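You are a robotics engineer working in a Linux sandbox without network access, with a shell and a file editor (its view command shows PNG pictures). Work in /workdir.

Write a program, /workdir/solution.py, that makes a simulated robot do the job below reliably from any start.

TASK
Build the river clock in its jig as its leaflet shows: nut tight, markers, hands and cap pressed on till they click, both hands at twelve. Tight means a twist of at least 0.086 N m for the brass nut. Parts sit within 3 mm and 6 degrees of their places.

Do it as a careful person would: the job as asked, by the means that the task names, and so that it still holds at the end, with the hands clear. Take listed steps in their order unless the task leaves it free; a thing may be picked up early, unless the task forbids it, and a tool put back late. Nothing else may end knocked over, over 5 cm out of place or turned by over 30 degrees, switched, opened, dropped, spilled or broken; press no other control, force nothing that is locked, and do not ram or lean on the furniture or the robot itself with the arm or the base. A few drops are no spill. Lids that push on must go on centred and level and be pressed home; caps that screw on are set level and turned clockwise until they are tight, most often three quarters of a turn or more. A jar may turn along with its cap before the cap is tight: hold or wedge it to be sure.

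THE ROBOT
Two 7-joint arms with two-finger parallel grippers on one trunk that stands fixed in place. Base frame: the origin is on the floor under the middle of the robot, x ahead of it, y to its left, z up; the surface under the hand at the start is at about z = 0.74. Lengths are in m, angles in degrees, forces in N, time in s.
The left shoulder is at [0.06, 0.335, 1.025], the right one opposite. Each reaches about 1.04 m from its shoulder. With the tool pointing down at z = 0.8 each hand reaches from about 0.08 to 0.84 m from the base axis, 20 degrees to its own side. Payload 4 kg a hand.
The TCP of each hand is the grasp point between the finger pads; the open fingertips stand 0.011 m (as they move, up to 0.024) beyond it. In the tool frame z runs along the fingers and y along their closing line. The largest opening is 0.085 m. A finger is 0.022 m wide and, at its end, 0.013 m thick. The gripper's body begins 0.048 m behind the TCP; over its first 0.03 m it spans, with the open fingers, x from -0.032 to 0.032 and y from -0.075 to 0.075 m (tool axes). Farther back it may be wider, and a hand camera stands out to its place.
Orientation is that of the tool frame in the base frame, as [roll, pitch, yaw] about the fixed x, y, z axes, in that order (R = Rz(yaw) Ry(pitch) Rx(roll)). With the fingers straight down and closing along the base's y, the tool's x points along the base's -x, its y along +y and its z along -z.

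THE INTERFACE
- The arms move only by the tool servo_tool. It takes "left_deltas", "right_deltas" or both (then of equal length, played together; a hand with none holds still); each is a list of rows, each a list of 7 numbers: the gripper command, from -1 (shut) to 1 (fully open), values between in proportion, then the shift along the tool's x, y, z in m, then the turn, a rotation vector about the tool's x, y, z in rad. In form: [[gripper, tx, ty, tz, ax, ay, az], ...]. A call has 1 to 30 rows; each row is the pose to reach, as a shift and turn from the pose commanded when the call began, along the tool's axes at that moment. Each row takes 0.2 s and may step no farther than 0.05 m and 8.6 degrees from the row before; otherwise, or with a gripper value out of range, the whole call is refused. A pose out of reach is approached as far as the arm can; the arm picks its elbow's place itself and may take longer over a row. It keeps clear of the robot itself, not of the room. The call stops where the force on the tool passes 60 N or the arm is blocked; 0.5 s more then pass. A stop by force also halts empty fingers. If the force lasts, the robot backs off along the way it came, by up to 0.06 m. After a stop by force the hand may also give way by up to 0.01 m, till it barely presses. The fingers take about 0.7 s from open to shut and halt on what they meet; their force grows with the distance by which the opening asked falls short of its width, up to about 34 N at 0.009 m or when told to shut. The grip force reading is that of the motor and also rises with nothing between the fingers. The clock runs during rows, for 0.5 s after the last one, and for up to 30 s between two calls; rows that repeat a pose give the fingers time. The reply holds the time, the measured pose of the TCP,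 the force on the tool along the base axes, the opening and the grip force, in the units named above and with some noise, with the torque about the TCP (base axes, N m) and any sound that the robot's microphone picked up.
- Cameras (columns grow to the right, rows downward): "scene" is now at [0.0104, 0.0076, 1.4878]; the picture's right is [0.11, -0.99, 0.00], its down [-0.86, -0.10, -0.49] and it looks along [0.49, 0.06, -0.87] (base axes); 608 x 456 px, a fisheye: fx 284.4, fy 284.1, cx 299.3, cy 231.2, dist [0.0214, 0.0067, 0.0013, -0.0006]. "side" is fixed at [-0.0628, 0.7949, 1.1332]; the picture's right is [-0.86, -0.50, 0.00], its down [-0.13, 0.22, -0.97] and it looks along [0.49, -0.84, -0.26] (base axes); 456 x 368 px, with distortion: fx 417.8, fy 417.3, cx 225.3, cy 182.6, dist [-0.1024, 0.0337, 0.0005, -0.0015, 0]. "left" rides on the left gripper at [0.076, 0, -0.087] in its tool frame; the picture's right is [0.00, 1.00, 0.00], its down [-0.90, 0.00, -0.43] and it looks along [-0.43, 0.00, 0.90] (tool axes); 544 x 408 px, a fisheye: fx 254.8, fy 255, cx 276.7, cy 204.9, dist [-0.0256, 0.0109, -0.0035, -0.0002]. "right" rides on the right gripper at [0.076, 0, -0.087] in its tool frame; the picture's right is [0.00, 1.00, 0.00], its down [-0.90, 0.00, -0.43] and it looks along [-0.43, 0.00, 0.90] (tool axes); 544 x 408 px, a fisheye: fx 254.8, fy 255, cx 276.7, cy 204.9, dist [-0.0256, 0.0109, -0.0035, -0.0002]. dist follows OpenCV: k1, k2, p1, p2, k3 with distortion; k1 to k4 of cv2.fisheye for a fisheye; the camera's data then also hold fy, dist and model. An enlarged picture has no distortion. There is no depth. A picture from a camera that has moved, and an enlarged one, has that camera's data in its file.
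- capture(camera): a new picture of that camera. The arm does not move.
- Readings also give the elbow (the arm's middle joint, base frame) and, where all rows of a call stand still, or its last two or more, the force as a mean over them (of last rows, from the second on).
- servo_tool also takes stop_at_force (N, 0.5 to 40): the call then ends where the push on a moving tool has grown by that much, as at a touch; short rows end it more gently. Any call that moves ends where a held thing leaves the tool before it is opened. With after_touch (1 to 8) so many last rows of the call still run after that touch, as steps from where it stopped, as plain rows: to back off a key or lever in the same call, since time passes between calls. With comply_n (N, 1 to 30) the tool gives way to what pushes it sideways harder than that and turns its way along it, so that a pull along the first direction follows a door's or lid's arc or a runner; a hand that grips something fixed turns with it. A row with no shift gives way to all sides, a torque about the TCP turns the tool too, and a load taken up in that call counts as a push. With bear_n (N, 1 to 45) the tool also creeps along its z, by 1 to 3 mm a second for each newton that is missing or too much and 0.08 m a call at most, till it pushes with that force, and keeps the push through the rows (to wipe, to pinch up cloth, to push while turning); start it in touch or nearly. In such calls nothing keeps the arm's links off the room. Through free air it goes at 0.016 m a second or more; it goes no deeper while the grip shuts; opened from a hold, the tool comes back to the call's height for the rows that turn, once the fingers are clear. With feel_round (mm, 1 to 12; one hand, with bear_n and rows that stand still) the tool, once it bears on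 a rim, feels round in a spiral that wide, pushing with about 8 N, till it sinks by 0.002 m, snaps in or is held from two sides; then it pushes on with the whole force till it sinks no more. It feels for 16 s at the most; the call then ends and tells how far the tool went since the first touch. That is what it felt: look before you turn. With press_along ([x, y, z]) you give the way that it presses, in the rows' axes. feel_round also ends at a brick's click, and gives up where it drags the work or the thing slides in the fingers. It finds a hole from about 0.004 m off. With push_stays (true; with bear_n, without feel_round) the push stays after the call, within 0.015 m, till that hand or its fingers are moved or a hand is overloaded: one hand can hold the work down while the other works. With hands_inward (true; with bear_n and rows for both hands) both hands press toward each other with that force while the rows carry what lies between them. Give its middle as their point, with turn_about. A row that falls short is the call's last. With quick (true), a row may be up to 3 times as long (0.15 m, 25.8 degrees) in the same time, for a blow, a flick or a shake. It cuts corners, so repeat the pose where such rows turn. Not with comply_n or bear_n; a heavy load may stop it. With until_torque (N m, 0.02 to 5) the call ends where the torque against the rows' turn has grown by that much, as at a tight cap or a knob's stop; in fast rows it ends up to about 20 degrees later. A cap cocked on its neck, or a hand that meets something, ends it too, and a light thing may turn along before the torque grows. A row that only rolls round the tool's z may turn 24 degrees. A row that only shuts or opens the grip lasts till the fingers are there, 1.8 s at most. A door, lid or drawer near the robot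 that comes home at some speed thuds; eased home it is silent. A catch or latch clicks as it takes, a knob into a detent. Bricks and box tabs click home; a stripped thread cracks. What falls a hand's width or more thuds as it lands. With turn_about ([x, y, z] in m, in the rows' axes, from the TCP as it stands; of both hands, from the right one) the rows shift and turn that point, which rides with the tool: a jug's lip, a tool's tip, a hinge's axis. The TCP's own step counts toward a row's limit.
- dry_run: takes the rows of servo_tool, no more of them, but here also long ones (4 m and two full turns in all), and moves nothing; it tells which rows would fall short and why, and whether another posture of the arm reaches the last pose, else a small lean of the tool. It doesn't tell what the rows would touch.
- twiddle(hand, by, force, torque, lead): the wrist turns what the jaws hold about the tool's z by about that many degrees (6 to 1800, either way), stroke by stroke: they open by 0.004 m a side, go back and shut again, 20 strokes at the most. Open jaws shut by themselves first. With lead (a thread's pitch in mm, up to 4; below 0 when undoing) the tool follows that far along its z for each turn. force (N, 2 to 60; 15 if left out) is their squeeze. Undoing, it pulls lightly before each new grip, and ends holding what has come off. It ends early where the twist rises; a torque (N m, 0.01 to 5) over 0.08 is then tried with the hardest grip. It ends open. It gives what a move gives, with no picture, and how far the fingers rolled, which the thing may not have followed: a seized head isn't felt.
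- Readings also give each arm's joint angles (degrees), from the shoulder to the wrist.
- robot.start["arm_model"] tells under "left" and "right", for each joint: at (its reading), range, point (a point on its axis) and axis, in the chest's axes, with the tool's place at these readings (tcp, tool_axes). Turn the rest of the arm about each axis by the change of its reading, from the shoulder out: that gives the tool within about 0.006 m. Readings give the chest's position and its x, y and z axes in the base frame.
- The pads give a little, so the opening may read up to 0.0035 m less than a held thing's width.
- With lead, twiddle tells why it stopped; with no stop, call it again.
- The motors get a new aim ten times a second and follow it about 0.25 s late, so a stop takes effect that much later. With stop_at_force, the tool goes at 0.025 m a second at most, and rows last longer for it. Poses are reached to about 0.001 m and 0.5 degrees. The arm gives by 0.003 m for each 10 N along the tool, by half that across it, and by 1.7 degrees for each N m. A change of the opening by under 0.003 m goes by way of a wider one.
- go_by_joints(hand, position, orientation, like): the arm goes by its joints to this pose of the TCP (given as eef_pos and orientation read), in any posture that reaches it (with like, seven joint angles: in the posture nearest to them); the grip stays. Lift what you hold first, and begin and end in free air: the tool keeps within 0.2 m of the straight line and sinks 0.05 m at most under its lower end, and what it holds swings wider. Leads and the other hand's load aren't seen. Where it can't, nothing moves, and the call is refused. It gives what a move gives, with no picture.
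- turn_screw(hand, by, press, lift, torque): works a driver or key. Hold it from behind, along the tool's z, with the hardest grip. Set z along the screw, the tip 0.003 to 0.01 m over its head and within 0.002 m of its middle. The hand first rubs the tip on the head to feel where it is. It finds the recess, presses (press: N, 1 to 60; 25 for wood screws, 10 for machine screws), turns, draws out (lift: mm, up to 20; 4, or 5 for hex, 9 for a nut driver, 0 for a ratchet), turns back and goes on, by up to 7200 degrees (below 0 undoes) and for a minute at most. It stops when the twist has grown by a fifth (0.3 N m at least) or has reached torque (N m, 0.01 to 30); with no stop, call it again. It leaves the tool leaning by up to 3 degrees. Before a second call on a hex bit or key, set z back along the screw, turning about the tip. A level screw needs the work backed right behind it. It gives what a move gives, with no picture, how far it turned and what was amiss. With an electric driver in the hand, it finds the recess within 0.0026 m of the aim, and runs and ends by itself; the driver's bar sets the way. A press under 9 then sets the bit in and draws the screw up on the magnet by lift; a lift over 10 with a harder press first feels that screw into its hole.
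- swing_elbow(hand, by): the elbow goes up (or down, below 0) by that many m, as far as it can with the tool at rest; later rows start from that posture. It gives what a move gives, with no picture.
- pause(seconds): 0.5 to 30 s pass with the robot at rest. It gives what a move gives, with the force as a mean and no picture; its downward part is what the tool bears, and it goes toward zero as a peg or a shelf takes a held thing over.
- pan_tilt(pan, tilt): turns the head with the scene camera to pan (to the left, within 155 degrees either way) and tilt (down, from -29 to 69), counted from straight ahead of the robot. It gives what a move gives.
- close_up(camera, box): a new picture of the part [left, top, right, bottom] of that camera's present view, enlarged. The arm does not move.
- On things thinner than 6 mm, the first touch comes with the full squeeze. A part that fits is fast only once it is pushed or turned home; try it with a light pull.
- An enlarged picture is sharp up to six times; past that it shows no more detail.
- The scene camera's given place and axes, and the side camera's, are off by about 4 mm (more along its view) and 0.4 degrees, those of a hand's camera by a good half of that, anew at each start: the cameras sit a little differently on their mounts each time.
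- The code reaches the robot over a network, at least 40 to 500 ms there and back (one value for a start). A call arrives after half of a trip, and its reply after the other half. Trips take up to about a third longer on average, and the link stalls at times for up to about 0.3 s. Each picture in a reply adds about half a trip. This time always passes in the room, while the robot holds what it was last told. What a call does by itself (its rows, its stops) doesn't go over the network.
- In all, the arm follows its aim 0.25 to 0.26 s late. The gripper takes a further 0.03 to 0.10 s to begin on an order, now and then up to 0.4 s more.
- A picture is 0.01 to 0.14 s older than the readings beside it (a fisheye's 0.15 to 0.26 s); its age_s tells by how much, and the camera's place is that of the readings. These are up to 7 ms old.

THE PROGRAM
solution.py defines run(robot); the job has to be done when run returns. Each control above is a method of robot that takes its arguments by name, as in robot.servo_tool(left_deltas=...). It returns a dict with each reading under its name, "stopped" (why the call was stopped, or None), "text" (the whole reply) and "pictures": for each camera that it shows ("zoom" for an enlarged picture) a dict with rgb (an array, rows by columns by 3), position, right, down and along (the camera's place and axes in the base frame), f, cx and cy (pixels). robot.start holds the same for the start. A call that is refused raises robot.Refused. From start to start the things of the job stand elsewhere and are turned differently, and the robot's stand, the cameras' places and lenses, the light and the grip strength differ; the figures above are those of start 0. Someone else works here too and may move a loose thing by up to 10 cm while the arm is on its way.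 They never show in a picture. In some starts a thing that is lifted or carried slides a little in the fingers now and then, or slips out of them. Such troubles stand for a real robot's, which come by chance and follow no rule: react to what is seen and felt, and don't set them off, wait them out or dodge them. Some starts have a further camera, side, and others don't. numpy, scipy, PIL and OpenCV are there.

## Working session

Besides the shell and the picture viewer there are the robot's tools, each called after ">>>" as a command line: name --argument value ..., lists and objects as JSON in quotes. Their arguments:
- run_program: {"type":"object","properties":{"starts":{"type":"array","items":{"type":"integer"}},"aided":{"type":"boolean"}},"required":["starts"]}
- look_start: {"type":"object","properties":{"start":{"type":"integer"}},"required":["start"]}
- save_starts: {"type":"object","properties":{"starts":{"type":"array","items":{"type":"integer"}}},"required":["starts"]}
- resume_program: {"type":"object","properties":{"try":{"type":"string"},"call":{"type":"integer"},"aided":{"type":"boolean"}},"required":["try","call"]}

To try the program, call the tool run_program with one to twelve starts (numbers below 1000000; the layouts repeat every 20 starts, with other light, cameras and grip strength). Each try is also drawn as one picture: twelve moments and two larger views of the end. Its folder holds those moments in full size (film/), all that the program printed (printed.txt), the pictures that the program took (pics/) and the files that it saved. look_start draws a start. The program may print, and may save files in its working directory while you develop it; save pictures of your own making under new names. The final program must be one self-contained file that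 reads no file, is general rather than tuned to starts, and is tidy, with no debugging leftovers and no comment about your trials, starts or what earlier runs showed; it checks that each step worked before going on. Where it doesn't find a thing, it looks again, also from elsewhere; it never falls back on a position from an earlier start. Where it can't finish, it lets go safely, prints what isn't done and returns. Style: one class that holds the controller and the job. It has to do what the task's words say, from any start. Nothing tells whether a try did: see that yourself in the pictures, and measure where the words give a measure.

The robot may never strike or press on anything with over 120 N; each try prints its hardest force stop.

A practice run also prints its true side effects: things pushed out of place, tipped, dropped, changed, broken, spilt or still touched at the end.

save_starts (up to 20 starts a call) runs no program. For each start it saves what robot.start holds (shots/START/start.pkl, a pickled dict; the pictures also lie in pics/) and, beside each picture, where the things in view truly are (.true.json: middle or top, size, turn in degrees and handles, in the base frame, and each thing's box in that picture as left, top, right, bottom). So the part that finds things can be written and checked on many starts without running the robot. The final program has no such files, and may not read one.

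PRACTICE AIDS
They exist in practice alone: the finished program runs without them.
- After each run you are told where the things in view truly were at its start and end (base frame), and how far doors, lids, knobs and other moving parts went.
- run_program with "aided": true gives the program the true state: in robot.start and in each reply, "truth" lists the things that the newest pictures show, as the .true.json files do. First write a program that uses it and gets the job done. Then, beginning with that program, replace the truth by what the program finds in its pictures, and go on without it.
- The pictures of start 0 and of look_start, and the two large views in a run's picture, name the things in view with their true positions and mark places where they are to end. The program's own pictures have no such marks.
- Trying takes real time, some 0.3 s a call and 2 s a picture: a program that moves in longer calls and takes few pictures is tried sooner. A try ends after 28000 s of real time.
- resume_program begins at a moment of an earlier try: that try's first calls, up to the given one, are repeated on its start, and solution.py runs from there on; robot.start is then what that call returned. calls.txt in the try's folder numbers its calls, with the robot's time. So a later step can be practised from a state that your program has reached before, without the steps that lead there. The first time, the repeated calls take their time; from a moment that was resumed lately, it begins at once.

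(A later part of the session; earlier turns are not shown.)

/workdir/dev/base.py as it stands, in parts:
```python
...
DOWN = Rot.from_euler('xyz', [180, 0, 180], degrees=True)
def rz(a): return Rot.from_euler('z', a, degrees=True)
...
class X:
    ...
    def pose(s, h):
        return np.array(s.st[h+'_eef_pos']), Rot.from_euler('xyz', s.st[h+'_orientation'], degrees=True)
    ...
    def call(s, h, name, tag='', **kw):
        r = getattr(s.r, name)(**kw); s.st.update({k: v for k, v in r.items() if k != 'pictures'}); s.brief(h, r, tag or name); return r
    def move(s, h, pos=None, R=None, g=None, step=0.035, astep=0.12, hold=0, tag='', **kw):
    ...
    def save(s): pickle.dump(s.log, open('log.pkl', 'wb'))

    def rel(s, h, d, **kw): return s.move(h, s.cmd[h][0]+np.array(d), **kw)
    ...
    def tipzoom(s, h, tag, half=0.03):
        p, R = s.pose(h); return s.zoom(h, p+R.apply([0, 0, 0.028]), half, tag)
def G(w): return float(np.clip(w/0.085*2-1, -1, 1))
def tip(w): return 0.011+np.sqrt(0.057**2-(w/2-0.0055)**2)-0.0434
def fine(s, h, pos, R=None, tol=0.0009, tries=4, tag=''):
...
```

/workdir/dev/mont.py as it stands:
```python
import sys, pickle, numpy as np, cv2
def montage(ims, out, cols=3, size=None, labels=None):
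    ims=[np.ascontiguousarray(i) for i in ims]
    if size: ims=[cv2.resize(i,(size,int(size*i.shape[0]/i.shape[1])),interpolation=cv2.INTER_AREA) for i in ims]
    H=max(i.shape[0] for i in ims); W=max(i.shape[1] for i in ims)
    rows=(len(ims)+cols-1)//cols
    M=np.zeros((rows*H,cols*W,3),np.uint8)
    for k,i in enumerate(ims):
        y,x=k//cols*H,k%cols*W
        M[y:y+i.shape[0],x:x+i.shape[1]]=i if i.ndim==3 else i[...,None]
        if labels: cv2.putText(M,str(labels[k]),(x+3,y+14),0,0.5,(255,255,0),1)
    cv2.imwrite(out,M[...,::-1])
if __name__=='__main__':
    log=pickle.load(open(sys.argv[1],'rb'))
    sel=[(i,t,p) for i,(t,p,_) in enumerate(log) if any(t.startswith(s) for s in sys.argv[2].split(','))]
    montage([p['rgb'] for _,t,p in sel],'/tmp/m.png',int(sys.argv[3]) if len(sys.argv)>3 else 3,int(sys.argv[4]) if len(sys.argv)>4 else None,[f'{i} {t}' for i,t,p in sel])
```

View /tmp/m.png

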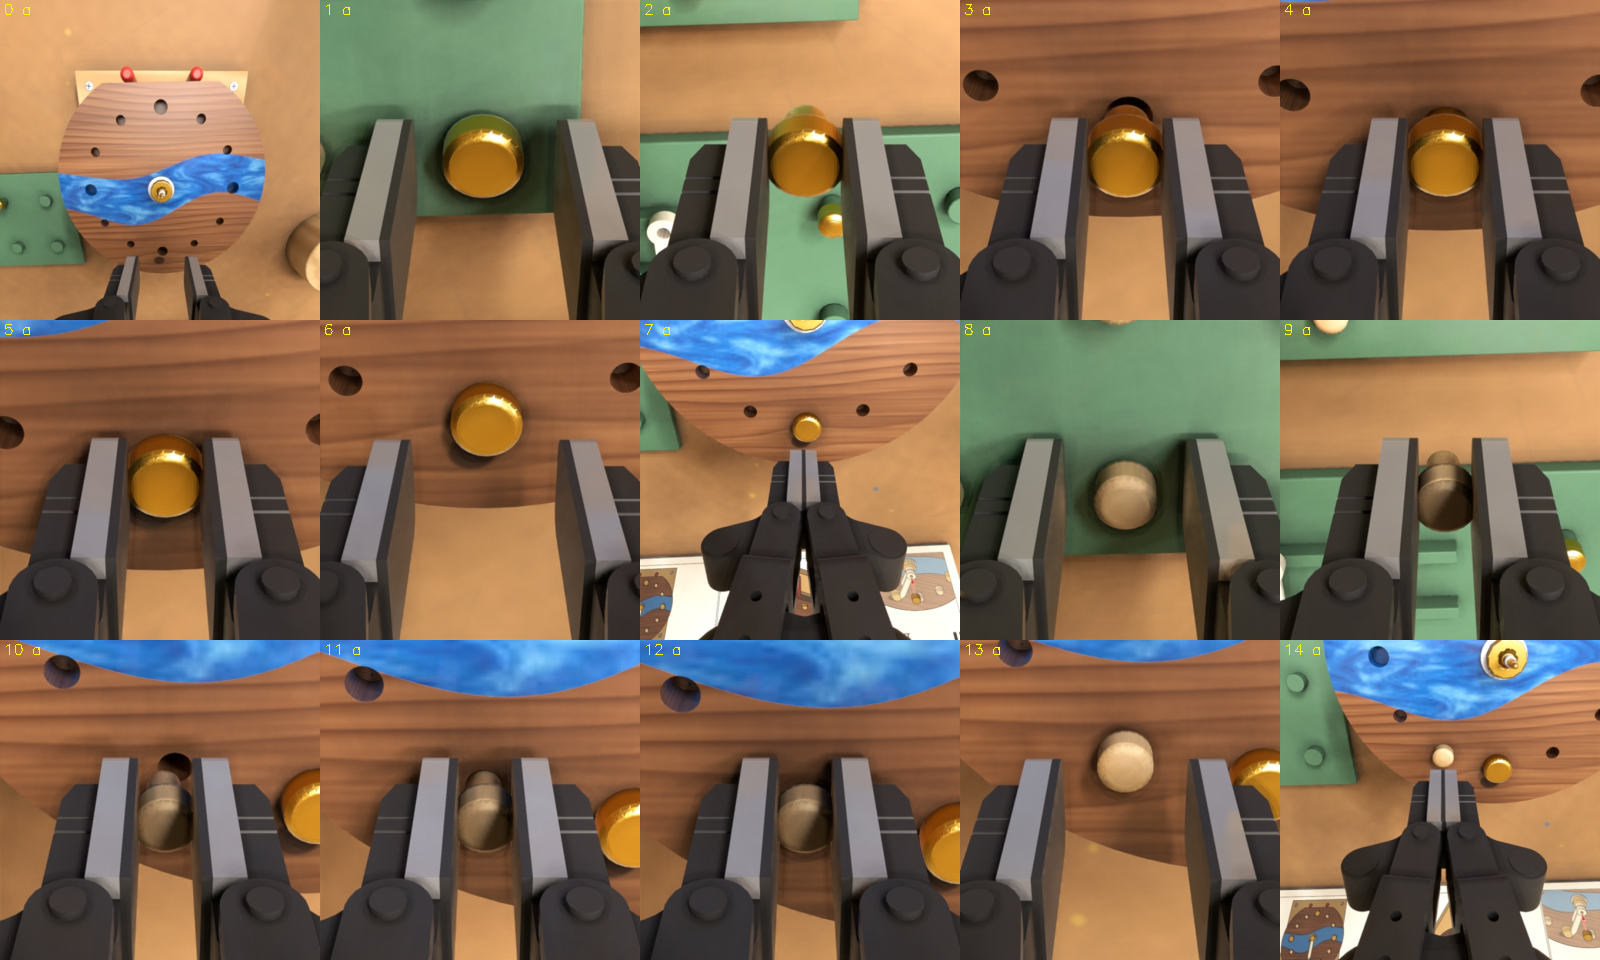

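```bash
cd /workdir && sed -n 22,25p runs/015_start0/printed.txt | cut -c1-420; cat > dev/e12.py <<'EOF'
def run(robot):
    x = X(robot); J=np.array([0.4655,0.0708]); x.g['left']=G(0.028); x.g['right']=-1
    h='right'
    x.move(h,g=G(0.028),hold=1)
    for W,w,zt,zd in (([.504,-.1985],0.0135,0.7565,0.835),([.506,-.249],0.0134,0.7565,0.842),([.499,-.128],0.012,0.7575,0.848)):
        x.move(h,[*W,0.90],rz(2)*DOWN,g=G(w+0.014)); x.fine(h,[*W,0.80]); x.tipzoom(h,'a',0.04); x.fine(h,[*W,zt+tip(w)]); x.tipzoom(h,'a')
        x.move(h,g=-1); x.rel(h,[0,0,0.02],step=0.005); x.rel(h,[0,0,0.11]); x.tipzoom(h,'a',0.04)
        x.move(h,[*J,0.91],DOWN); x.fine(h,[*J,0.853+0.003+0.001+tip(w)]); x.tipzoom(h,'a')
        x.move(h,[*J,zd-0.003+tip(w)],step=0.002,stop_at_force=3,tag='touch'); x.tipzoom(h,'a')
        x.move(h,hold=2,bear_n=12,feel_round=2,tag='feel'); x.tipzoom(h,'a')
        x.move(h,hold=5,bear_n=15,tag='press'); x.tipzoom(h,'a')
        x.move(h,g=G(w+0.012)); x.rel(h,[0,0,0.04]); x.tipzoom(h,'a',0.05)
    x.save()
EOF
cat dev/base.py dev/e12.py > solution.py; tail -2 runs/015_start0/calls.txt
```

```text
move t 421.2 [0.3934, -0.1784, 0.8644] [-180.0, -0.4, -179.9] F [0.9, -0.6, 0.8] M [0.0, 0.02, 0.0] op 0.0238 0.0 []
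fine3  t 429.6 [0.3945, -0.179, 0.7785] [-179.9, -0.5, -179.9] F [-0.1, -0.1, 0.9] M [-0.02, 0.03, 0.0] op 0.0241 0.2 ['stopped in row 4 (right hand): the held thing left the tool; the commanded pose is now the measured one']
move t 431.0 [0.3947, -0.1784, 0.7783] [-180.0, -0.5, -179.9] F [-0.2, 1.1, 0.1] M [0.02, -0.01, 0.01] op 0.0118 33.4 []
move t 432.6 [0.3946, -0.1771, 0.7988] [-179.9, -0.5, -179.9] F [-0.6, 0.0, 0.4] M [0.01, -0.02, 0.05] op 0.0118 33.2 []
197 467.5 s servo_tool
198 467.6 s close_up
```

```bash
cd /workdir && sed -i "s/x.move(h,g=G(w+0.012)); x.rel(h,\[0,0,0.04\]); x.tipzoom/x.move(h,g=G(w+0.012)); x.rel(h,[0,0,0.05],step=0.01); x.sync(h); x.move(h,R=DOWN); x.tipzoom/" dev/e12.py && cat dev/base.py dev/e12.py > solution.py
```

```text
(no output)
```

>>> resume_program --try "015_start0" --call 198 --aided true

```text
start 0: the program ran to its end; ended at 597 s after 103 calls; force stops 1, the hardest at 60 N; side effects: none; picture: runs/016_start0/film.png
truly, at the start (base frame, m): clock movement middle [0.383, 0.292, 0.772], turned -68.0 degrees; river dial middle [0.568, 0.297, 0.799], turned -113.0 degrees; rubber washer middle [0.561, -0.071, 0.757], turned -88.0 degrees; steel washer middle [0.497, -0.073, 0.757], turned -88.0 degrees; brass hour marker middle [0.352, -0.143, 0.755], turned -88.0 degrees; maple hour marker middle [0.353, -0.181, 0.755], turned -88.0 degrees; maple hour marker middle [0.354, -0.219, 0.755], turned -88.0 degrees; brass hour marker middle [0.356, -0.257, 0.755], turned -88.0 degrees; maple hour marker middle [0.357, -0.295, 0.755], turned -88.0 degrees; maple hour marker middle [0.358, -0.333, 0.755], turned -88.0 degrees; brass hour marker middle [0.394, -0.141, 0.755], turned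 -88.0 degrees; maple hour marker middle [0.395, -0.179, 0.755], turned -88.0 degrees; maple hour marker middle [0.396, -0.217, 0.755], turned -88.0 degrees; brass hour marker middle [0.397, -0.255, 0.755], turned -88.0 degrees; maple hour marker middle [0.399, -0.293, 0.755], turned -88.0 degrees; maple hour marker middle [0.4, -0.331, 0.755], turned -88.0 degrees
truly, at the end (base frame, m): river dial middle [0.47, 0.07, 0.817], turned -88.0 degrees; steel washer middle [0.465, 0.07, 0.827], turned -83.0 degrees; brass hour marker middle [0.352, -0.142, 0.755], turned -88.0 degrees; maple hour marker middle [0.353, -0.18, 0.755], turned -88.0 degrees; maple hour marker middle [0.355, -0.218, 0.755], turned -88.0 degrees; brass hour marker middle [0.356, -0.256, 0.755], turned -88.0 degrees; maple hour marker middle [0.357, -0.294, 0.755], turned -88.0 degrees; maple hour marker middle [0.358, -0.332, 0.755], turned -88.0 degrees; brass hour marker middle [0.528, 0.072, 0.824], turned -88.0 degrees; maple hour marker middle [0.397, -0.217, 0.755], turned -88.0 degrees; brass hour marker middle [0.398, -0.255, 0.755], turned -88.0 degrees; maple hour marker middle [0.399, -0.293, 0.755], turned -88.0 degrees; maple hour marker middle [0.4, -0.331, 0.755], turned -88.0 degrees; brass nut middle [0.466, 0.07, 0.831], turned -98.0 degrees; hour hand middle [0.481, 0.07, 0.84], turned -90.0 degrees; minute hand middle [0.488, 0.07, 0.846], turned -90.0 degrees
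 M [0.01, 0.04, -0.01] op 0.0251 0.0 ['stops so far: 1, the hardest at 60 N']
fine3  t 569.0 [0.4987, -0.1287, 0.8] [179.9, 0.0, -178.2] F [0.1, -0.7, 0.4] M [0.0, -0.02, -0.01] op 0.0251 0.1 ['stops so far: 1, the hardest at 60 N']
fine0  t 571.2 [0.4983, -0.1282, 0.7825] [180.0, 0.0, -178.2] F [0.4, 0.5, -0.1] M [-0.03, 0.03, 0.02] op 0.0251 0.0 ['stops so far: 1, the hardest at 60 N']
move t 572.4 [0.4985, -0.1282, 0.7829] [179.9, 0.0, -178.2] F [0.7, -0.5, -0.2] M [0.03, -0.01, 0.0] op 0.0127 34.1 ['stops so far: 1, the hardest at 60 N']
move t 574.0 [0.4988, -0.1276, 0.8008] [179.9, 0.0, -178.2] F [0.5, -0.7, 0.1] M [-0.01, 0.0, 0.05] op 0.0127 33.8 ['stops so far: 1, the hardest at 60 N']
move t 575.4 [0.4962, -0.1276, 0.9118] [179.9, 0.0, -178.2] F [-0.1, 0.9, 0.6] M [-0.01, -0.01, 0.02] op 0.0127 33.0 ['stops so far: 1, the hardest at 60 N']
move t 577.5 [0.4628, 0.0703, 0.9098] [-179.9, 0.2, -179.9] F [0.0, -0.4, 0.9] M [-0.01, -0.02, -0.02] op 0.0127 33.2 ['stops so far: 1, the hardest at 60 N']
fine3  t 582.8 [0.4647, 0.0706, 0.8811] [-179.9, 0.2, -179.9] F [0.1, -0.6, -0.5] M [0.0, 0.0, 0.04] op 0.0127 33.9 ['stops so far: 1, the hardest at 60 N']
touch t 584.3 [0.4642, 0.0703, 0.8792] [-179.9, 0.2, -179.9] F [-0.1, 0.4, -0.1] M [-0.02, -0.04, -0.01] op 0.0127 33.7 ['stops so far: 1, the hardest at 60 N', "stopped in row 4 (right hand): the force on the tool changed by as much as was asked; the commanded pose now lies on the row's line, as far along as the tool got"]
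feel t 590.8 [0.465, 0.0704, 0.8753] [-179.8, 0.3, -179.9] F [0.0, -0.3, 0.2] M [0.06, 0.0, -0.01] op 0.0127 34.1 ['the right tool went since the first touch: [-0.0002, 0.0, -0.001]', 'heard: snap', 'stops so far: 1, the hardest at 60 N', 'stopped in row 3 (right hand): it sank and bears again, or is held from two sides; the commanded pose is now the measured one']
press t 592.8 [0.465, 0.0705, 0.8752] [-179.8, 0.6, 179.9] F [-3.4, -5.0, 16.6] M [-0.08, 0.07, -0.03] op 0.0127 33.8 ['stops so far: 1, the hardest at 60 N']
move t 594.4 [0.465, 0.0704, 0.8752] [-179.9, 0.6, 179.9] F [0.0, -1.0, -0.3] M [0.01, -0.02, 0.02] op 0.0245 0.1 ['stops so far: 1, the hardest at 60 N']
move t 596.2 [0.4662, 0.0692, 0.9161] [-179.9, 0.7, 179.9] F [-0.4, -1.0, -0.2] M [-0.01, -0.03, 0.0] op 0.0245 0.2 ['stops so far: 1, the hardest at 60 N']
move t 597.0 [0.4661, 0.0696, 0.9161] [-179.8, -0.3, 180.0] F [-0.7, 0.4, 0.4] M [-0.01, -0.03, 0.03] op 0.0245 0.0 ['stops so far: 1, the hardest at 60 N']
```

```bash
cd /workdir; python3 dev/mont.py runs/016_start0/log.pkl a 8 240; cut -c1-330 runs/016_start0/printed.txt | grep -v '^move'
```

```text
1.98 times; it has an f, cx and cy of its own
fine1  t 475.5 [0.5048, -0.198, 0.7997] [-179.6, 0.1, -178.0] F [0.2, -0.3, 0.4] M [0.02, 0.01, 0.02] op 0.0281 0.1 ['stops so far: 1, the hardest at 60 N']
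fine3  t 481.2 [0.5037, -0.1982, 0.7817] [-179.6, 0.1, -178.1] F [-0.1, -0.1, 0.3] M [0.0, 0.0, -0.02] op 0.0281 0.1 ['stops so far: 1, the hardest at 60 N']
fine3  t 493.5 [0.4648, 0.0706, 0.8811] [179.9, -0.2, -179.7] F [0.6, 0.9, -0.2] M [-0.02, 0.01, 0.01] op 0.0134 34.0 ['stops so far: 1, the hardest at 60 N']
touch t 497.0 [0.4662, 0.0702, 0.8611] [-180.0, -0.1, -179.7] F [0.2, 0.8, 1.3] M [-0.01, -0.02, 0.01] op 0.0134 33.4 ['heard: snap', 'stops so far: 1, the hardest at 60 N', "stopped in row 14 (right hand): the force on the tool changed by as much as was asked; the commanded pose now lies on the row's line, as far along as the t
feel t 514.4 [0.466, 0.0699, 0.861] [179.7, 0.4, 179.2] F [2.9, 3.9, 6.0] M [0.07, -0.04, 0.07] op 0.0134 34.3 ['the right tool went since the first touch: [-0.0001, -0.0003, 0.0]', 'stops so far: 1, the hardest at 60 N']
press t 516.4 [0.466, 0.0699, 0.861] [179.8, 0.4, -179.9] F [-1.1, 2.2, 14.1] M [-0.01, 0.06, 0.0] op 0.0134 34.0 ['stops so far: 1, the hardest at 60 N']
fine3  t 530.0 [0.5066, -0.2487, 0.8] [-180.0, 0.0, -178.1] F [0.2, 0.2, -0.5] M [-0.05, -0.01, 0.01] op 0.0273 0.0 ['stops so far: 1, the hardest at 60 N']
fine3  t 536.4 [0.5056, -0.2501, 0.7814] [-180.0, 0.0, -178.1] F [-0.5, -0.8, -0.6] M [-0.01, 0.03, -0.02] op 0.0273 0.1 ['stops so far: 1, the hardest at 60 N']
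fine3  t 550.2 [0.4688, 0.0701, 0.8811] [-179.8, -0.1, -180.0] F [-0.1, 0.1, 0.3] M [-0.01, 0.03, 0.0] op 0.0136 33.6 ['stops so far: 1, the hardest at 60 N']
touch t 551.8 [0.4675, 0.0702, 0.8782] [-179.8, -0.1, -180.0] F [0.2, -1.3, 0.9] M [0.01, -0.01, 0.0] op 0.0136 33.7 ['stops so far: 1, the hardest at 60 N', "stopped in row 4 (right hand): the force on the tool changed by as much as was asked; the commanded pose now lies on the row's line, as far along as the tool got"]
feel t 554.4 [0.4667, 0.0698, 0.8675] [-180.0, 0.2, -180.0] F [0.3, 0.4, 0.4] M [0.03, -0.01, 0.03] op 0.0136 34.0 ['the right tool went since the first touch: [-0.0008, -0.0003, -0.0008]', 'heard: snap', 'stops so far: 1, the hardest at 60 N', 'stopped in row 3 (right hand): it sank and bears again, or is held from two sides; t
press t 556.3 [0.4667, 0.0698, 0.8675] [179.9, 0.4, 180.0] F [-2.5, -3.4, 14.9] M [-0.06, 0.12, -0.02] op 0.0136 34.0 ['stops so far: 1, the hardest at 60 N']
fine3  t 569.0 [0.4987, -0.1287, 0.8] [179.9, 0.0, -178.2] F [0.1, -0.7, 0.4] M [0.0, -0.02, -0.01] op 0.0251 0.1 ['stops so far: 1, the hardest at 60 N']
fine0  t 571.2 [0.4983, -0.1282, 0.7825] [180.0, 0.0, -178.2] F [0.4, 0.5, -0.1] M [-0.03, 0.03, 0.02] op 0.0251 0.0 ['stops so far: 1, the hardest at 60 N']
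fine3  t 582.8 [0.4647, 0.0706, 0.8811] [-179.9, 0.2, -179.9] F [0.1, -0.6, -0.5] M [0.0, 0.0, 0.04] op 0.0127 33.9 ['stops so far: 1, the hardest at 60 N']
touch t 584.3 [0.4642, 0.0703, 0.8792] [-179.9, 0.2, -179.9] F [-0.1, 0.4, -0.1] M [-0.02, -0.04, -0.01] op 0.0127 33.7 ['stops so far: 1, the hardest at 60 N', "stopped in row 4 (right hand): the force on the tool changed by as much as was asked; the commanded pose now lies on the row's line, as far along as the tool got"]
feel t 590.8 [0.465, 0.0704, 0.8753] [-179.8, 0.3, -179.9] F [0.0, -0.3, 0.2] M [0.06, 0.0, -0.01] op 0.0127 34.1 ['the right tool went since the first touch: [-0.0002, 0.0, -0.001]', 'heard: snap', 'stops so far: 1, the hardest at 60 N', 'stopped in row 3 (right hand): it sank and bears again, or is held from two sides; the com
press t 592.8 [0.465, 0.0705, 0.8752] [-179.8, 0.6, 179.9] F [-3.4, -5.0, 16.6] M [-0.08, 0.07, -0.03] op 0.0127 33.8 ['stops so far: 1, the hardest at 60 N']
```

```bash
cd /workdir && head -5 runs/016_start0/printed.txt | cut -c1-700; grep -n '^move' runs/016_start0/printed.txt | sed -n 3,22p | cut -c1-130
```

```text
1.98 times; it has an f, cx and cy of its own
move t 469.7 [0.519, 0.0419, 0.8863] [-179.6, -0.7, 179.1] F [-0.8, 0.0, 0.1] M [0.05, -0.03, -0.03] op 0.0281 0.1 ['stops so far: 1, the hardest at 60 N']
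move t 471.9 [0.5056, -0.2, 0.8996] [-179.6, 0.1, -178.1] F [0.5, 0.4, -0.6] M [-0.01, 0.03, -0.01] op 0.0281 0.1 ['stops so far: 1, the hardest at 60 N']
fine1  t 475.5 [0.5048, -0.198, 0.7997] [-179.6, 0.1, -178.0] F [0.2, -0.3, 0.4] M [0.02, 0.01, 0.02] op 0.0281 0.1 ['stops so far: 1, the hardest at 60 N']
fine3  t 481.2 [0.5037, -0.1982, 0.7817] [-179.6, 0.1, -178.1] F [-0.1, -0.1, 0.3] M [0.0, 0.0, -0.02] op 0.0281 0.1 ['stops so far: 1, the hardest at 60 N']
6:move t 482.6 [0.5037, -0.1983, 0.7817] [-179.6, 0.1, -178.1] F [0.3, -0.4, 0.6] M [0.02, -0.01, -0.02] op 0.0134 33.5 ['stops so
7:move t 484.2 [0.5041, -0.197, 0.8006] [-179.6, 0.1, -178.1] F [-1.1, 0.5, 0.3] M [0.0, -0.01, 0.01] op 0.0134 33.9 ['stops so fa
8:move t 485.6 [0.5046, -0.1983, 0.9126] [-179.7, 0.1, -178.0] F [-0.8, 0.1, -0.3] M [0.01, 0.0, -0.03] op 0.0134 33.6 ['stops so 
9:move t 488.0 [0.47, 0.0663, 0.9092] [180.0, 0.2, -179.8] F [0.5, 0.8, -0.3] M [-0.02, 0.01, 0.02] op 0.0134 33.6 ['stops so far:
14:move t 518.0 [0.466, 0.0699, 0.861] [179.8, 0.4, -179.9] F [0.0, -1.0, 0.4] M [0.0, -0.02, 0.0] op 0.0252 0.0 ['stops so far: 1
15:move t 519.8 [0.4646, 0.0667, 0.9014] [-180.0, 0.0, -179.9] F [0.6, 0.6, 0.4] M [-0.02, -0.01, 0.02] op 0.0252 0.0 ['stops so f
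16:move t 520.6 [0.4645, 0.0665, 0.9013] [-179.9, -0.1, -179.9] F [-0.1, -0.1, -0.6] M [0.01, 0.02, -0.01] op 0.0252 0.1 ['stops s
17:move t 523.5 [0.5066, -0.2483, 0.9018] [179.9, 0.0, -178.1] F [-0.1, 0.9, -0.7] M [-0.01, -0.02, -0.01] op 0.0273 0.0 ['stops s
20:move t 537.6 [0.5056, -0.2503, 0.7813] [-180.0, 0.0, -178.2] F [-0.5, 0.4, -0.3] M [0.01, 0.01, 0.02] op 0.0136 34.2 ['stops so
21:move t 539.2 [0.5071, -0.2489, 0.8004] [-180.0, 0.0, -178.2] F [0.1, 0.0, 0.0] M [-0.01, 0.06, -0.02] op 0.0136 33.8 ['stops so
22:move t 540.8 [0.5045, -0.2491, 0.9107] [-180.0, 0.0, -178.2] F [-0.7, -0.3, 0.5] M [0.03, 0.0, 0.03] op 0.0136 33.9 ['stops so 
23:move t 543.7 [0.4634, 0.0722, 0.9113] [180.0, 0.2, 179.9] F [-0.3, 0.3, 0.3] M [0.01, -0.01, -0.01] op 0.0136 33.6 ['stops so f
28:move t 557.9 [0.4667, 0.0696, 0.8674] [180.0, 0.1, 180.0] F [0.0, -0.1, 0.2] M [-0.03, -0.02, 0.0] op 0.0251 0.1 ['stops so far
29:move t 559.7 [0.4666, 0.0692, 0.9098] [179.9, 0.1, 180.0] F [0.4, -1.4, -0.4] M [-0.01, 0.0, -0.03] op 0.0251 0.0 ['stops so fa
30:move t 560.5 [0.4665, 0.0693, 0.9102] [180.0, 0.1, 180.0] F [0.0, 0.1, 0.0] M [-0.02, -0.01, 0.0] op 0.0251 0.2 ['stops so far:
31:move t 562.5 [0.4962, -0.1283, 0.8979] [179.8, 0.1, -178.2] F [0.3, 0.6, 0.3] M [0.01, 0.04, -0.01] op 0.0251 0.0 ['stops so fa
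34:move t 572.4 [0.4985, -0.1282, 0.7829] [179.9, 0.0, -178.2] F [0.7, -0.5, -0.2] M [0.03, -0.01, 0.0] op 0.0127 34.1 ['stops so 
35:move t 574.0 [0.4988, -0.1276, 0.8008] [179.9, 0.0, -178.2] F [0.5, -0.7, 0.1] M [-0.01, 0.0, 0.05] op 0.0127 33.8 ['stops so f
36:move t 575.4 [0.4962, -0.1276, 0.9118] [179.9, 0.0, -178.2] F [-0.1, 0.9, 0.6] M [-0.01, -0.01, 0.02] op 0.0127 33.0 ['stops so
37:move t 577.5 [0.4628, 0.0703, 0.9098] [-179.9, 0.2, -179.9] F [0.0, -0.4, 0.9] M [-0.01, -0.02, -0.02] op 0.0127 33.2 ['stops s
```

View /tmp/m.png

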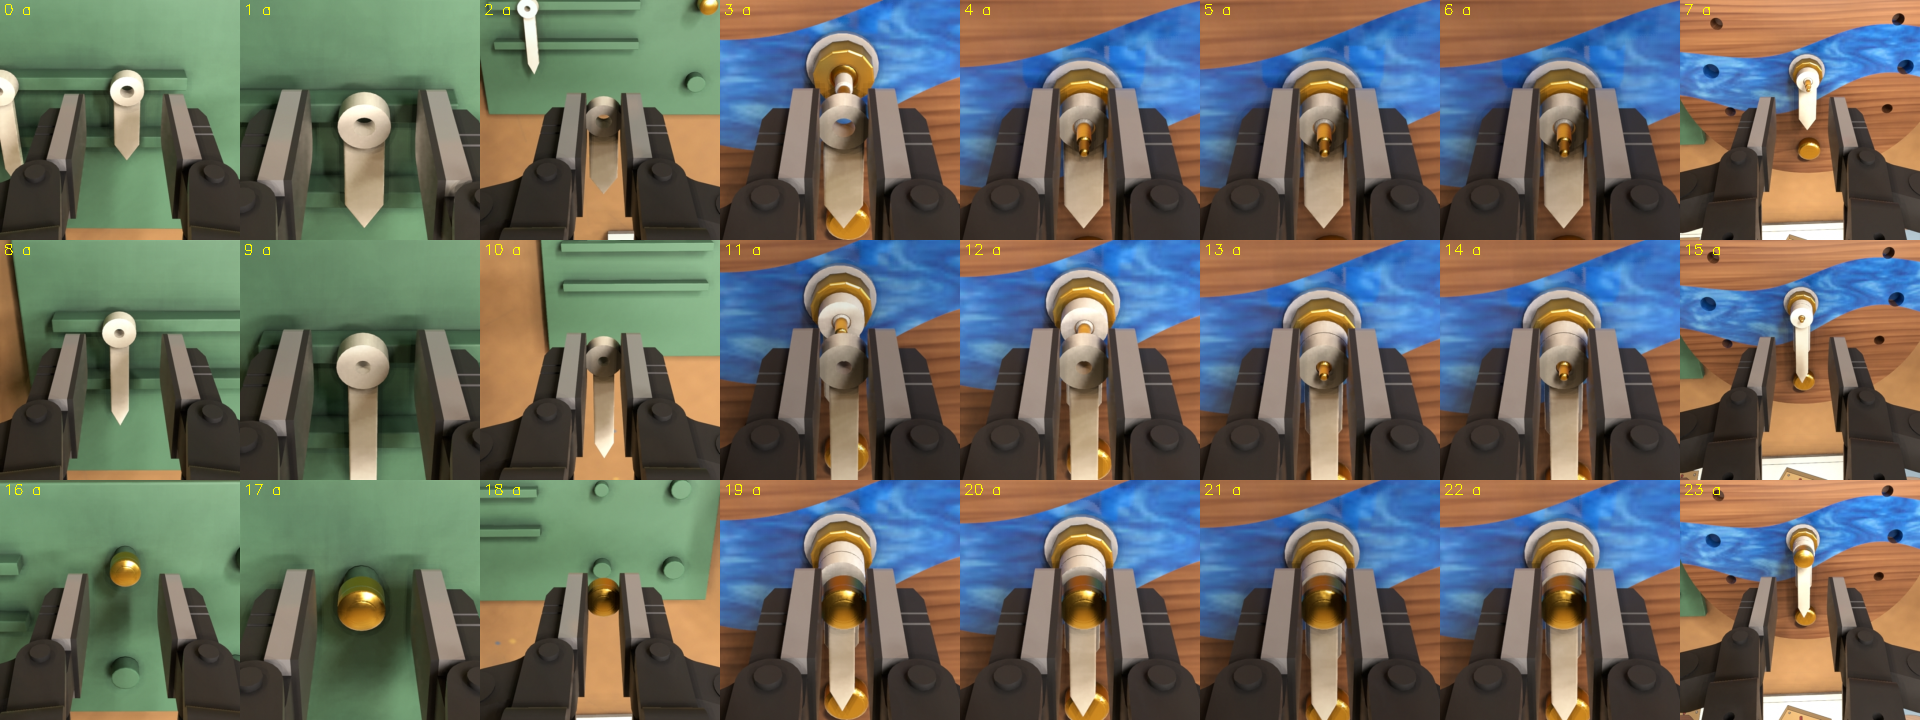

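```bash
cd /workdir && cat > dev/e13.py <<'EOF'
def run(robot):
    x = X(robot); h='right'; x.brief=lambda *a:None
    x.move('left',[0.4,0.4,1.03],DOWN)
    def path(pts,**kw):
        p0,R0=x.cmd[h]
        rows=[[1.0,*map(float,R0.inv().apply(p-p0)),0,0,0] for p in pts]
        x.call(h,'servo_tool',right_deltas=rows,**kw); x.cmd[h]=(pts[-1],R0)
        return np.round((x.pose(h)[0]-pts[-1])*1e3,1)
    def line(a,b,step):
        n=int(np.linalg.norm(b-a)/step)+1; return [a+(b-a)*(i+1)/n for i in range(n)]
    T=[np.array(p) for p in ([.465,.07,.92],[.38,-.2,.88],[.52,.04,.92],[.55,-.1,.88],[.41,.1,.92],[.36,-.3,.88])]
    x.move(h,T[-1],DOWN)
    for mode in 'ABCDEF':
        out=[]
        for P in T:
            a=x.cmd[h][0]; u=(P-a)/np.linalg.norm(P-a); up=np.array([0,0,1.])
            if mode=='A': e=path(line(a,P,0.04)); e2=path([P]*4); out.append((e,e2)); continue
            if mode=='B': pts=line(a,P-u*0.03,0.04)+[P-u*d for d in (0.015,0.007,0.003,0.001,0)]
            if mode=='C': pts=line(a,P,0.04)+[P+r*np.array([np.cos(i*np.pi/2),np.sin(i*np.pi/2),0]) for i,r in enumerate(np.linspace(0.006,0,10))]
            if mode=='D': pts=line(a,P+up*0.02,0.04)+line(P+up*0.02,P,0.0041)
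            if mode=='E': pts=line(a,P+up*0.03,0.04)+line(P+up*0.03,P+up*0.01,0.007)+line(P+up*0.01,P,0.0021)
            if mode=='F':
                e=path(line(a,P+up*0.02,0.04)+line(P+up*0.02,P+up*0.01,0.0034)); e2=path(line(P+up*0.01,P,0.0021),stop_at_force=3); out.append((e,e2)); continue
            out.append((path(pts),))
        print(mode,x.st['t']); [print('  ',*o) for o in out]
EOF
cat dev/base.py dev/e13.py > solution.py
```

```text
(no output)
```

>>> run_program --starts '[0,1]'

```text
start 0: the program ran to its end; ended at 139 s after 50 calls; force stops 0; side effects: none; picture: runs/017_start0/film.png
truly, at the start (base frame, m): clock movement middle [0.383, 0.292, 0.772], turned -68.0 degrees; river dial middle [0.568, 0.297, 0.799], turned -113.0 degrees; rubber washer middle [0.561, -0.071, 0.757], turned -88.0 degrees; steel washer middle [0.497, -0.073, 0.757], turned -88.0 degrees; brass hour marker middle [0.352, -0.143, 0.755], turned -88.0 degrees; maple hour marker middle [0.353, -0.181, 0.755], turned -88.0 degrees; maple hour marker middle [0.354, -0.219, 0.755], turned -88.0 degrees; brass hour marker middle [0.356, -0.257, 0.755], turned -88.0 degrees; maple hour marker middle [0.357, -0.295, 0.755], turned -88.0 degrees; maple hour marker middle [0.358, -0.333, 0.755], turned -88.0 degrees; brass hour marker middle [0.394, -0.141, 0.755], turned -88.0 degrees; maple hour marker middle [0.395, -0.179, 0.755], turned -88.0 degrees; maple hour marker middle [0.396, -0.217, 0.755], turned -88.0 degrees; brass hour marker middle [0.397, -0.255, 0.755], turned -88.0 degrees; maple hour marker middle [0.399, -0.293, 0.755], turned -88.0 degrees; maple hour marker middle [0.4, -0.331, 0.755], turned -88.0 degrees
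truly, at the end (base frame, m): clock movement middle [0.383, 0.292, 0.772], turned -68.0 degrees; river dial middle [0.568, 0.297, 0.799], turned -113.0 degrees; rubber washer middle [0.561, -0.071, 0.757], turned -88.0 degrees; steel washer middle [0.497, -0.073, 0.757], turned -88.0 degrees; brass hour marker middle [0.352, -0.143, 0.755], turned -88.0 degrees; maple hour marker middle [0.353, -0.181, 0.755], turned -88.0 degrees; maple hour marker middle [0.354, -0.219, 0.755], turned -88.0 degrees; brass hour marker middle [0.356, -0.257, 0.755], turned -88.0 degrees; maple hour marker middle [0.357, -0.295, 0.755], turned -88.0 degrees; maple hour marker middle [0.358, -0.333, 0.755], turned -88.0 degrees; brass hour marker middle [0.394, -0.141, 0.755], turned -88.0 degrees; maple hour marker middle [0.395, -0.179, 0.755], turned -88.0 degrees; maple hour marker middle [0.396, -0.217, 0.755], turned -88.0 degrees; brass hour marker middle [0.397, -0.255, 0.755], turned -88.0 degrees; maple hour marker middle [0.399, -0.293, 0.755], turned -88.0 degrees; maple hour marker middle [0.4, -0.331, 0.755], turned -88.0 degrees
A 26.7
   [ 3.  -0.7 -1.4] [ 0.5 -2.2 -0.2]
   [-1.8 -3.   0.7] [-2.1 -2.4  0.7]
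   [-2.8  3.7  1. ] [-1.3  1.7  2.2]
   [-1.5  2.7  0.7] [-0.9  1.6 -1. ]
   [1.  1.  0.2] [1.  0.6 0.3]
   [-1.  -0.2 -0.7] [-0.9 -0.3 -0.7]
B 44.8
   [-1.1 -0.4  2.7]
   [1.3 0.1 1.1]
   [ 0.1 -0.4 -0.6]
   [-0.7  1.7  1.7]
   [-1.1  0.2  0.7]
   [-0.8 -0.4  0.2]
C 70.0
   [-1.  -0.1  1. ]
   [-0.8 -0.8  0.4]
   [ 0.  -1.   1.3]
   [0.5 0.7 0.6]
   [-0.7  1.2  0.2]
   [ 1.2 -0.3  0.5]
D 89.3
   [-0.3 -0.5  1.3]
   [-0.8 -0.7  0.5]
   [1.2 0.6 0.9]
   [-0.1 -0.2  1.1]
   [-0.6  1.6  0.9]
   [-0.9 -1.2  0.9]
E 112.2
   [-0.8  0.5  0.6]
   [ 0.4 -0.8  1.2]
   [0.1 0.8 0.2]
   [1.3 0.8 0.2]
   [-0.7  0.   0.6]
   [ 0.1 -0.5  0.6]
F 138.8
   [-1.5  1.1 -0.1] [ 0.5 -0.7  1.9]
   [-0.8 -0.8  0.9] [-0.7  0.7  0.2]
   [-1.2 -0.5 -0.6] [ 0.3 -0.1  1.7]
   [-1.7  1.4  1.3] [-0.1  0.5  0.2]
   [ 0.  -1.3  0.1] [-0.7 -0.4 -0.8]
   [-0.7 -0.5  1.7] [-1.6 -0.1  1.6]

start 1: the program ran to its end; ended at 137 s after 50 calls; force stops 0; side effects: none; picture: runs/017_start1/film.png
truly, at the start (base frame, m): clock movement middle [0.38, 0.268, 0.772], turned -82.0 degrees; river dial middle [0.549, 0.302, 0.799], turned -70.0 degrees; rubber washer middle [0.624, -0.129, 0.757], turned -92.0 degrees; steel washer middle [0.56, -0.127, 0.757], turned -92.0 degrees; brass hour marker middle [0.353, -0.059, 0.755], turned -86.0 degrees; maple hour marker middle [0.356, -0.097, 0.755], turned -86.0 degrees; maple hour marker middle [0.359, -0.135, 0.755], turned -86.0 degrees; brass hour marker middle [0.362, -0.173, 0.755], turned -86.0 degrees; maple hour marker middle [0.365, -0.211, 0.755], turned -86.0 degrees; maple hour marker middle [0.368, -0.248, 0.755], turned -86.0 degrees; brass hour marker middle [0.395, -0.056, 0.755], turned -86.0 degrees; maple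 hour marker middle [0.398, -0.094, 0.755], turned -86.0 degrees; maple hour marker middle [0.401, -0.132, 0.755], turned -86.0 degrees; brass hour marker middle [0.404, -0.169, 0.755], turned -86.0 degrees; maple hour marker middle [0.407, -0.207, 0.755], turned -86.0 degrees; maple hour marker middle [0.409, -0.245, 0.755], turned -86.0 degrees
truly, at the end (base frame, m): clock movement middle [0.38, 0.268, 0.772], turned -82.0 degrees; river dial middle [0.549, 0.302, 0.799], turned -70.0 degrees; rubber washer middle [0.624, -0.129, 0.757], turned -92.0 degrees; steel washer middle [0.56, -0.127, 0.757], turned -92.0 degrees; brass hour marker middle [0.353, -0.059, 0.755], turned -86.0 degrees; maple hour marker middle [0.356, -0.097, 0.755], turned -86.0 degrees; maple hour marker middle [0.359, -0.135, 0.755], turned -86.0 degrees; brass hour marker middle [0.362, -0.173, 0.755], turned -86.0 degrees; maple hour marker middle [0.365, -0.211, 0.755], turned -86.0 degrees; maple hour marker middle [0.368, -0.248, 0.755], turned -86.0 degrees; brass hour marker middle [0.395, -0.056, 0.755], turned -86.0 degrees; maple hour marker middle [0.398, -0.094, 0.755], turned -86.0 degrees; maple hour marker middle [0.401, -0.132, 0.755], turned -86.0 degrees; brass hour marker middle [0.404, -0.169, 0.755], turned -86.0 degrees; maple hour marker middle [0.407, -0.207, 0.755], turned -86.0 degrees; maple hour marker middle [0.409, -0.245, 0.755], turned -86.0 degrees
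A 26.8
   [ 1.3 -1.7 -0.8] [ 2.6 -1.1 -0.3]
   [-2.3  0.  -0.9] [-2.   0.5 -0.9]
   [ 2.5 -0.4 -1.8] [ 2.4 -0.4 -1.8]
   [ 3.9 -1.8  1.6] [ 3.9 -1.1  1.4]
   [ 0.3 -2.7 -2.9] [ 0.1 -2.3 -2.7]
   [ 0.7 -0.5 -0.8] [ 1.1 -0.3 -0.7]
B 44.5
   [-0.5  0.2 -0.5]
   [ 0.9 -0.6 -0.1]
   [ 0.  -1.4 -2.4]
   [ 0.6 -0.5 -0.7]
   [ 1.5 -1.3  0.2]
   [ 2.4  0.  -0.4]
C 69.4
   [ 1.9 -0.4 -1.1]
   [ 1.2 -0.9 -0.4]
   [-0.9 -1.4  0.5]
   [ 1.1 -1.8  0. ]
   [-0.5 -0.3 -0.6]
   [ 1.8 -1.   1.1]
D 88.3
   [ 2.3 -0.6  0.3]
   [ 0.1  0.9 -1.8]
   [ 1.4  0.6 -1.2]
   [-0.9 -0.7 -0.6]
   [ 2.  -1.2  0.6]
   [ 0.9 -0.1 -1.8]
E 110.8
   [0.8 0.1 0.4]
   [-0.6  0.3 -0.5]
   [0.7 0.4 0.7]
   [ 0.5 -0.9 -0.1]
   [-0.7 -0.3 -0.1]
   [ 1.4 -0.1 -0.5]
F 136.8
   [ 0.9  0.1 -0.2] [2.2 0.4 1.3]
   [ 1.8 -0.5 -1.2] [ 1.   0.  -0.1]
   [-0.6 -1.4  0.2] [ 0.9 -1.5 -1.2]
   [ 1.5 -0.7 -1.3] [ 2.3  0.2 -0.5]
   [-1.4 -2.   0.7] [ 1.3 -0.3 -0.8]
   [ 0.9 -0.2 -1.1] [ 2.2 -0.1  0.6]
```

```bash
cd /workdir; ls runs | tail -3; paste runs/017_start0/printed.txt runs/01[78]_start1/printed.txt | expand -t 42
```

```text
016_start0
017_start0
017_start1
A 26.7                                    A 26.8
   [ 3.  -0.7 -1.4] [ 0.5 -2.2 -0.2]         [ 1.3 -1.7 -0.8] [ 2.6 -1.1 -0.3]
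   [-1.8 -3.   0.7] [-2.1 -2.4  0.7]         [-2.3  0.  -0.9] [-2.   0.5 -0.9]
   [-2.8  3.7  1. ] [-1.3  1.7  2.2]         [ 2.5 -0.4 -1.8] [ 2.4 -0.4 -1.8]
   [-1.5  2.7  0.7] [-0.9  1.6 -1. ]         [ 3.9 -1.8  1.6] [ 3.9 -1.1  1.4]
   [1.  1.  0.2] [1.  0.6 0.3]               [ 0.3 -2.7 -2.9] [ 0.1 -2.3 -2.7]
   [-1.  -0.2 -0.7] [-0.9 -0.3 -0.7]         [ 0.7 -0.5 -0.8] [ 1.1 -0.3 -0.7]
B 44.8                                    B 44.5
   [-1.1 -0.4  2.7]                          [-0.5  0.2 -0.5]
   [1.3 0.1 1.1]                             [ 0.9 -0.6 -0.1]
   [ 0.1 -0.4 -0.6]                          [ 0.  -1.4 -2.4]
   [-0.7  1.7  1.7]                          [ 0.6 -0.5 -0.7]
   [-1.1  0.2  0.7]                          [ 1.5 -1.3  0.2]
   [-0.8 -0.4  0.2]                          [ 2.4  0.  -0.4]
C 70.0                                    C 69.4
   [-1.  -0.1  1. ]                          [ 1.9 -0.4 -1.1]
   [-0.8 -0.8  0.4]                          [ 1.2 -0.9 -0.4]
   [ 0.  -1.   1.3]                          [-0.9 -1.4  0.5]
   [0.5 0.7 0.6]                             [ 1.1 -1.8  0. ]
   [-0.7  1.2  0.2]                          [-0.5 -0.3 -0.6]
   [ 1.2 -0.3  0.5]                          [ 1.8 -1.   1.1]
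D 89.3                                    D 88.3
   [-0.3 -0.5  1.3]                          [ 2.3 -0.6  0.3]
   [-0.8 -0.7  0.5]                          [ 0.1  0.9 -1.8]
   [1.2 0.6 0.9]                             [ 1.4  0.6 -1.2]
   [-0.1 -0.2  1.1]                          [-0.9 -0.7 -0.6]
   [-0.6  1.6  0.9]                          [ 2.  -1.2  0.6]
   [-0.9 -1.2  0.9]                          [ 0.9 -0.1 -1.8]
E 112.2                                   E 110.8
   [-0.8  0.5  0.6]                          [0.8 0.1 0.4]
   [ 0.4 -0.8  1.2]                          [-0.6  0.3 -0.5]
   [0.1 0.8 0.2]                             [0.7 0.4 0.7]
   [1.3 0.8 0.2]                             [ 0.5 -0.9 -0.1]
   [-0.7  0.   0.6]                          [-0.7 -0.3 -0.1]
   [ 0.1 -0.5  0.6]                          [ 1.4 -0.1 -0.5]
F 138.8                                   F 136.8
   [-1.5  1.1 -0.1] [ 0.5 -0.7  1.9]         [ 0.9  0.1 -0.2] [2.2 0.4 1.3]
   [-0.8 -0.8  0.9] [-0.7  0.7  0.2]         [ 1.8 -0.5 -1.2] [ 1.   0.  -0.1]
   [-1.2 -0.5 -0.6] [ 0.3 -0.1  1.7]         [-0.6 -1.4  0.2] [ 0.9 -1.5 -1.2]
   [-1.7  1.4  1.3] [-0.1  0.5  0.2]         [ 1.5 -0.7 -1.3] [ 2.3  0.2 -0.5]
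   [ 0.  -1.3  0.1] [-0.7 -0.4 -0.8]         [-1.4 -2.   0.7] [ 1.3 -0.3 -0.8]
   [-0.7 -0.5  1.7] [-1.6 -0.1  1.6]         [ 0.9 -0.2 -1.1] [ 2.2 -0.1  0.6]
```

```bash
cd /workdir && ls -l --time-style=full-iso runs/017_start0 runs/017_start1 runs/017_start0/pics | cut -c30-100; python3 - <<'EOF'
import sys; sys.path.insert(0,'dev')
import pickle, numpy as np
from mont import montage
ims=[pickle.load(open(f'shots/{i}/start.pkl','rb'))['pictures']['scene']['rgb'] for i in range(1,20,2)]+[pickle.load(open(f'shots/{i}/start.pkl','rb'))['pictures']['scene']['rgb'] for i in (4,18)]
montage(ims,'/tmp/m.png',4,480,list(range(1,20,2))+[4,18])
EOF
```

```text
053 1970-01-01 00:00:00.000000000 +0000 calls.txt
096 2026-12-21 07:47:31.060315292 +0000 film
334 1970-01-01 00:00:00.000000000 +0000 film.png
096 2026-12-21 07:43:56.876168139 +0000 pics
947 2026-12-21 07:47:15.040315292 +0000 printed.txt
403 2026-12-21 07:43:56.091829394 +0000 solution.py



73 1970-01-01 00:00:00.000000000 +0000 000_left.json
11 1970-01-01 00:00:00.000000000 +0000 000_left.png
74 1970-01-01 00:00:00.000000000 +0000 000_right.json
20 1970-01-01 00:00:00.000000000 +0000 000_right.png
73 1970-01-01 00:00:00.000000000 +0000 000_scene.json
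87 1970-01-01 00:00:00.000000000 +0000 000_scene.png
78 1970-01-01 00:00:00.000000000 +0000 000_side.json
98 1970-01-01 00:00:00.000000000 +0000 000_side.png



053 1970-01-01 00:00:00.000000000 +0000 calls.txt
096 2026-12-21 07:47:26.448315292 +0000 film
469 1970-01-01 00:00:00.000000000 +0000 film.png
096 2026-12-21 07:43:56.712586779 +0000 pics
959 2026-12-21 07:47:10.852315292 +0000 printed.txt
403 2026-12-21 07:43:55.898476351 +0000 solution.py
```

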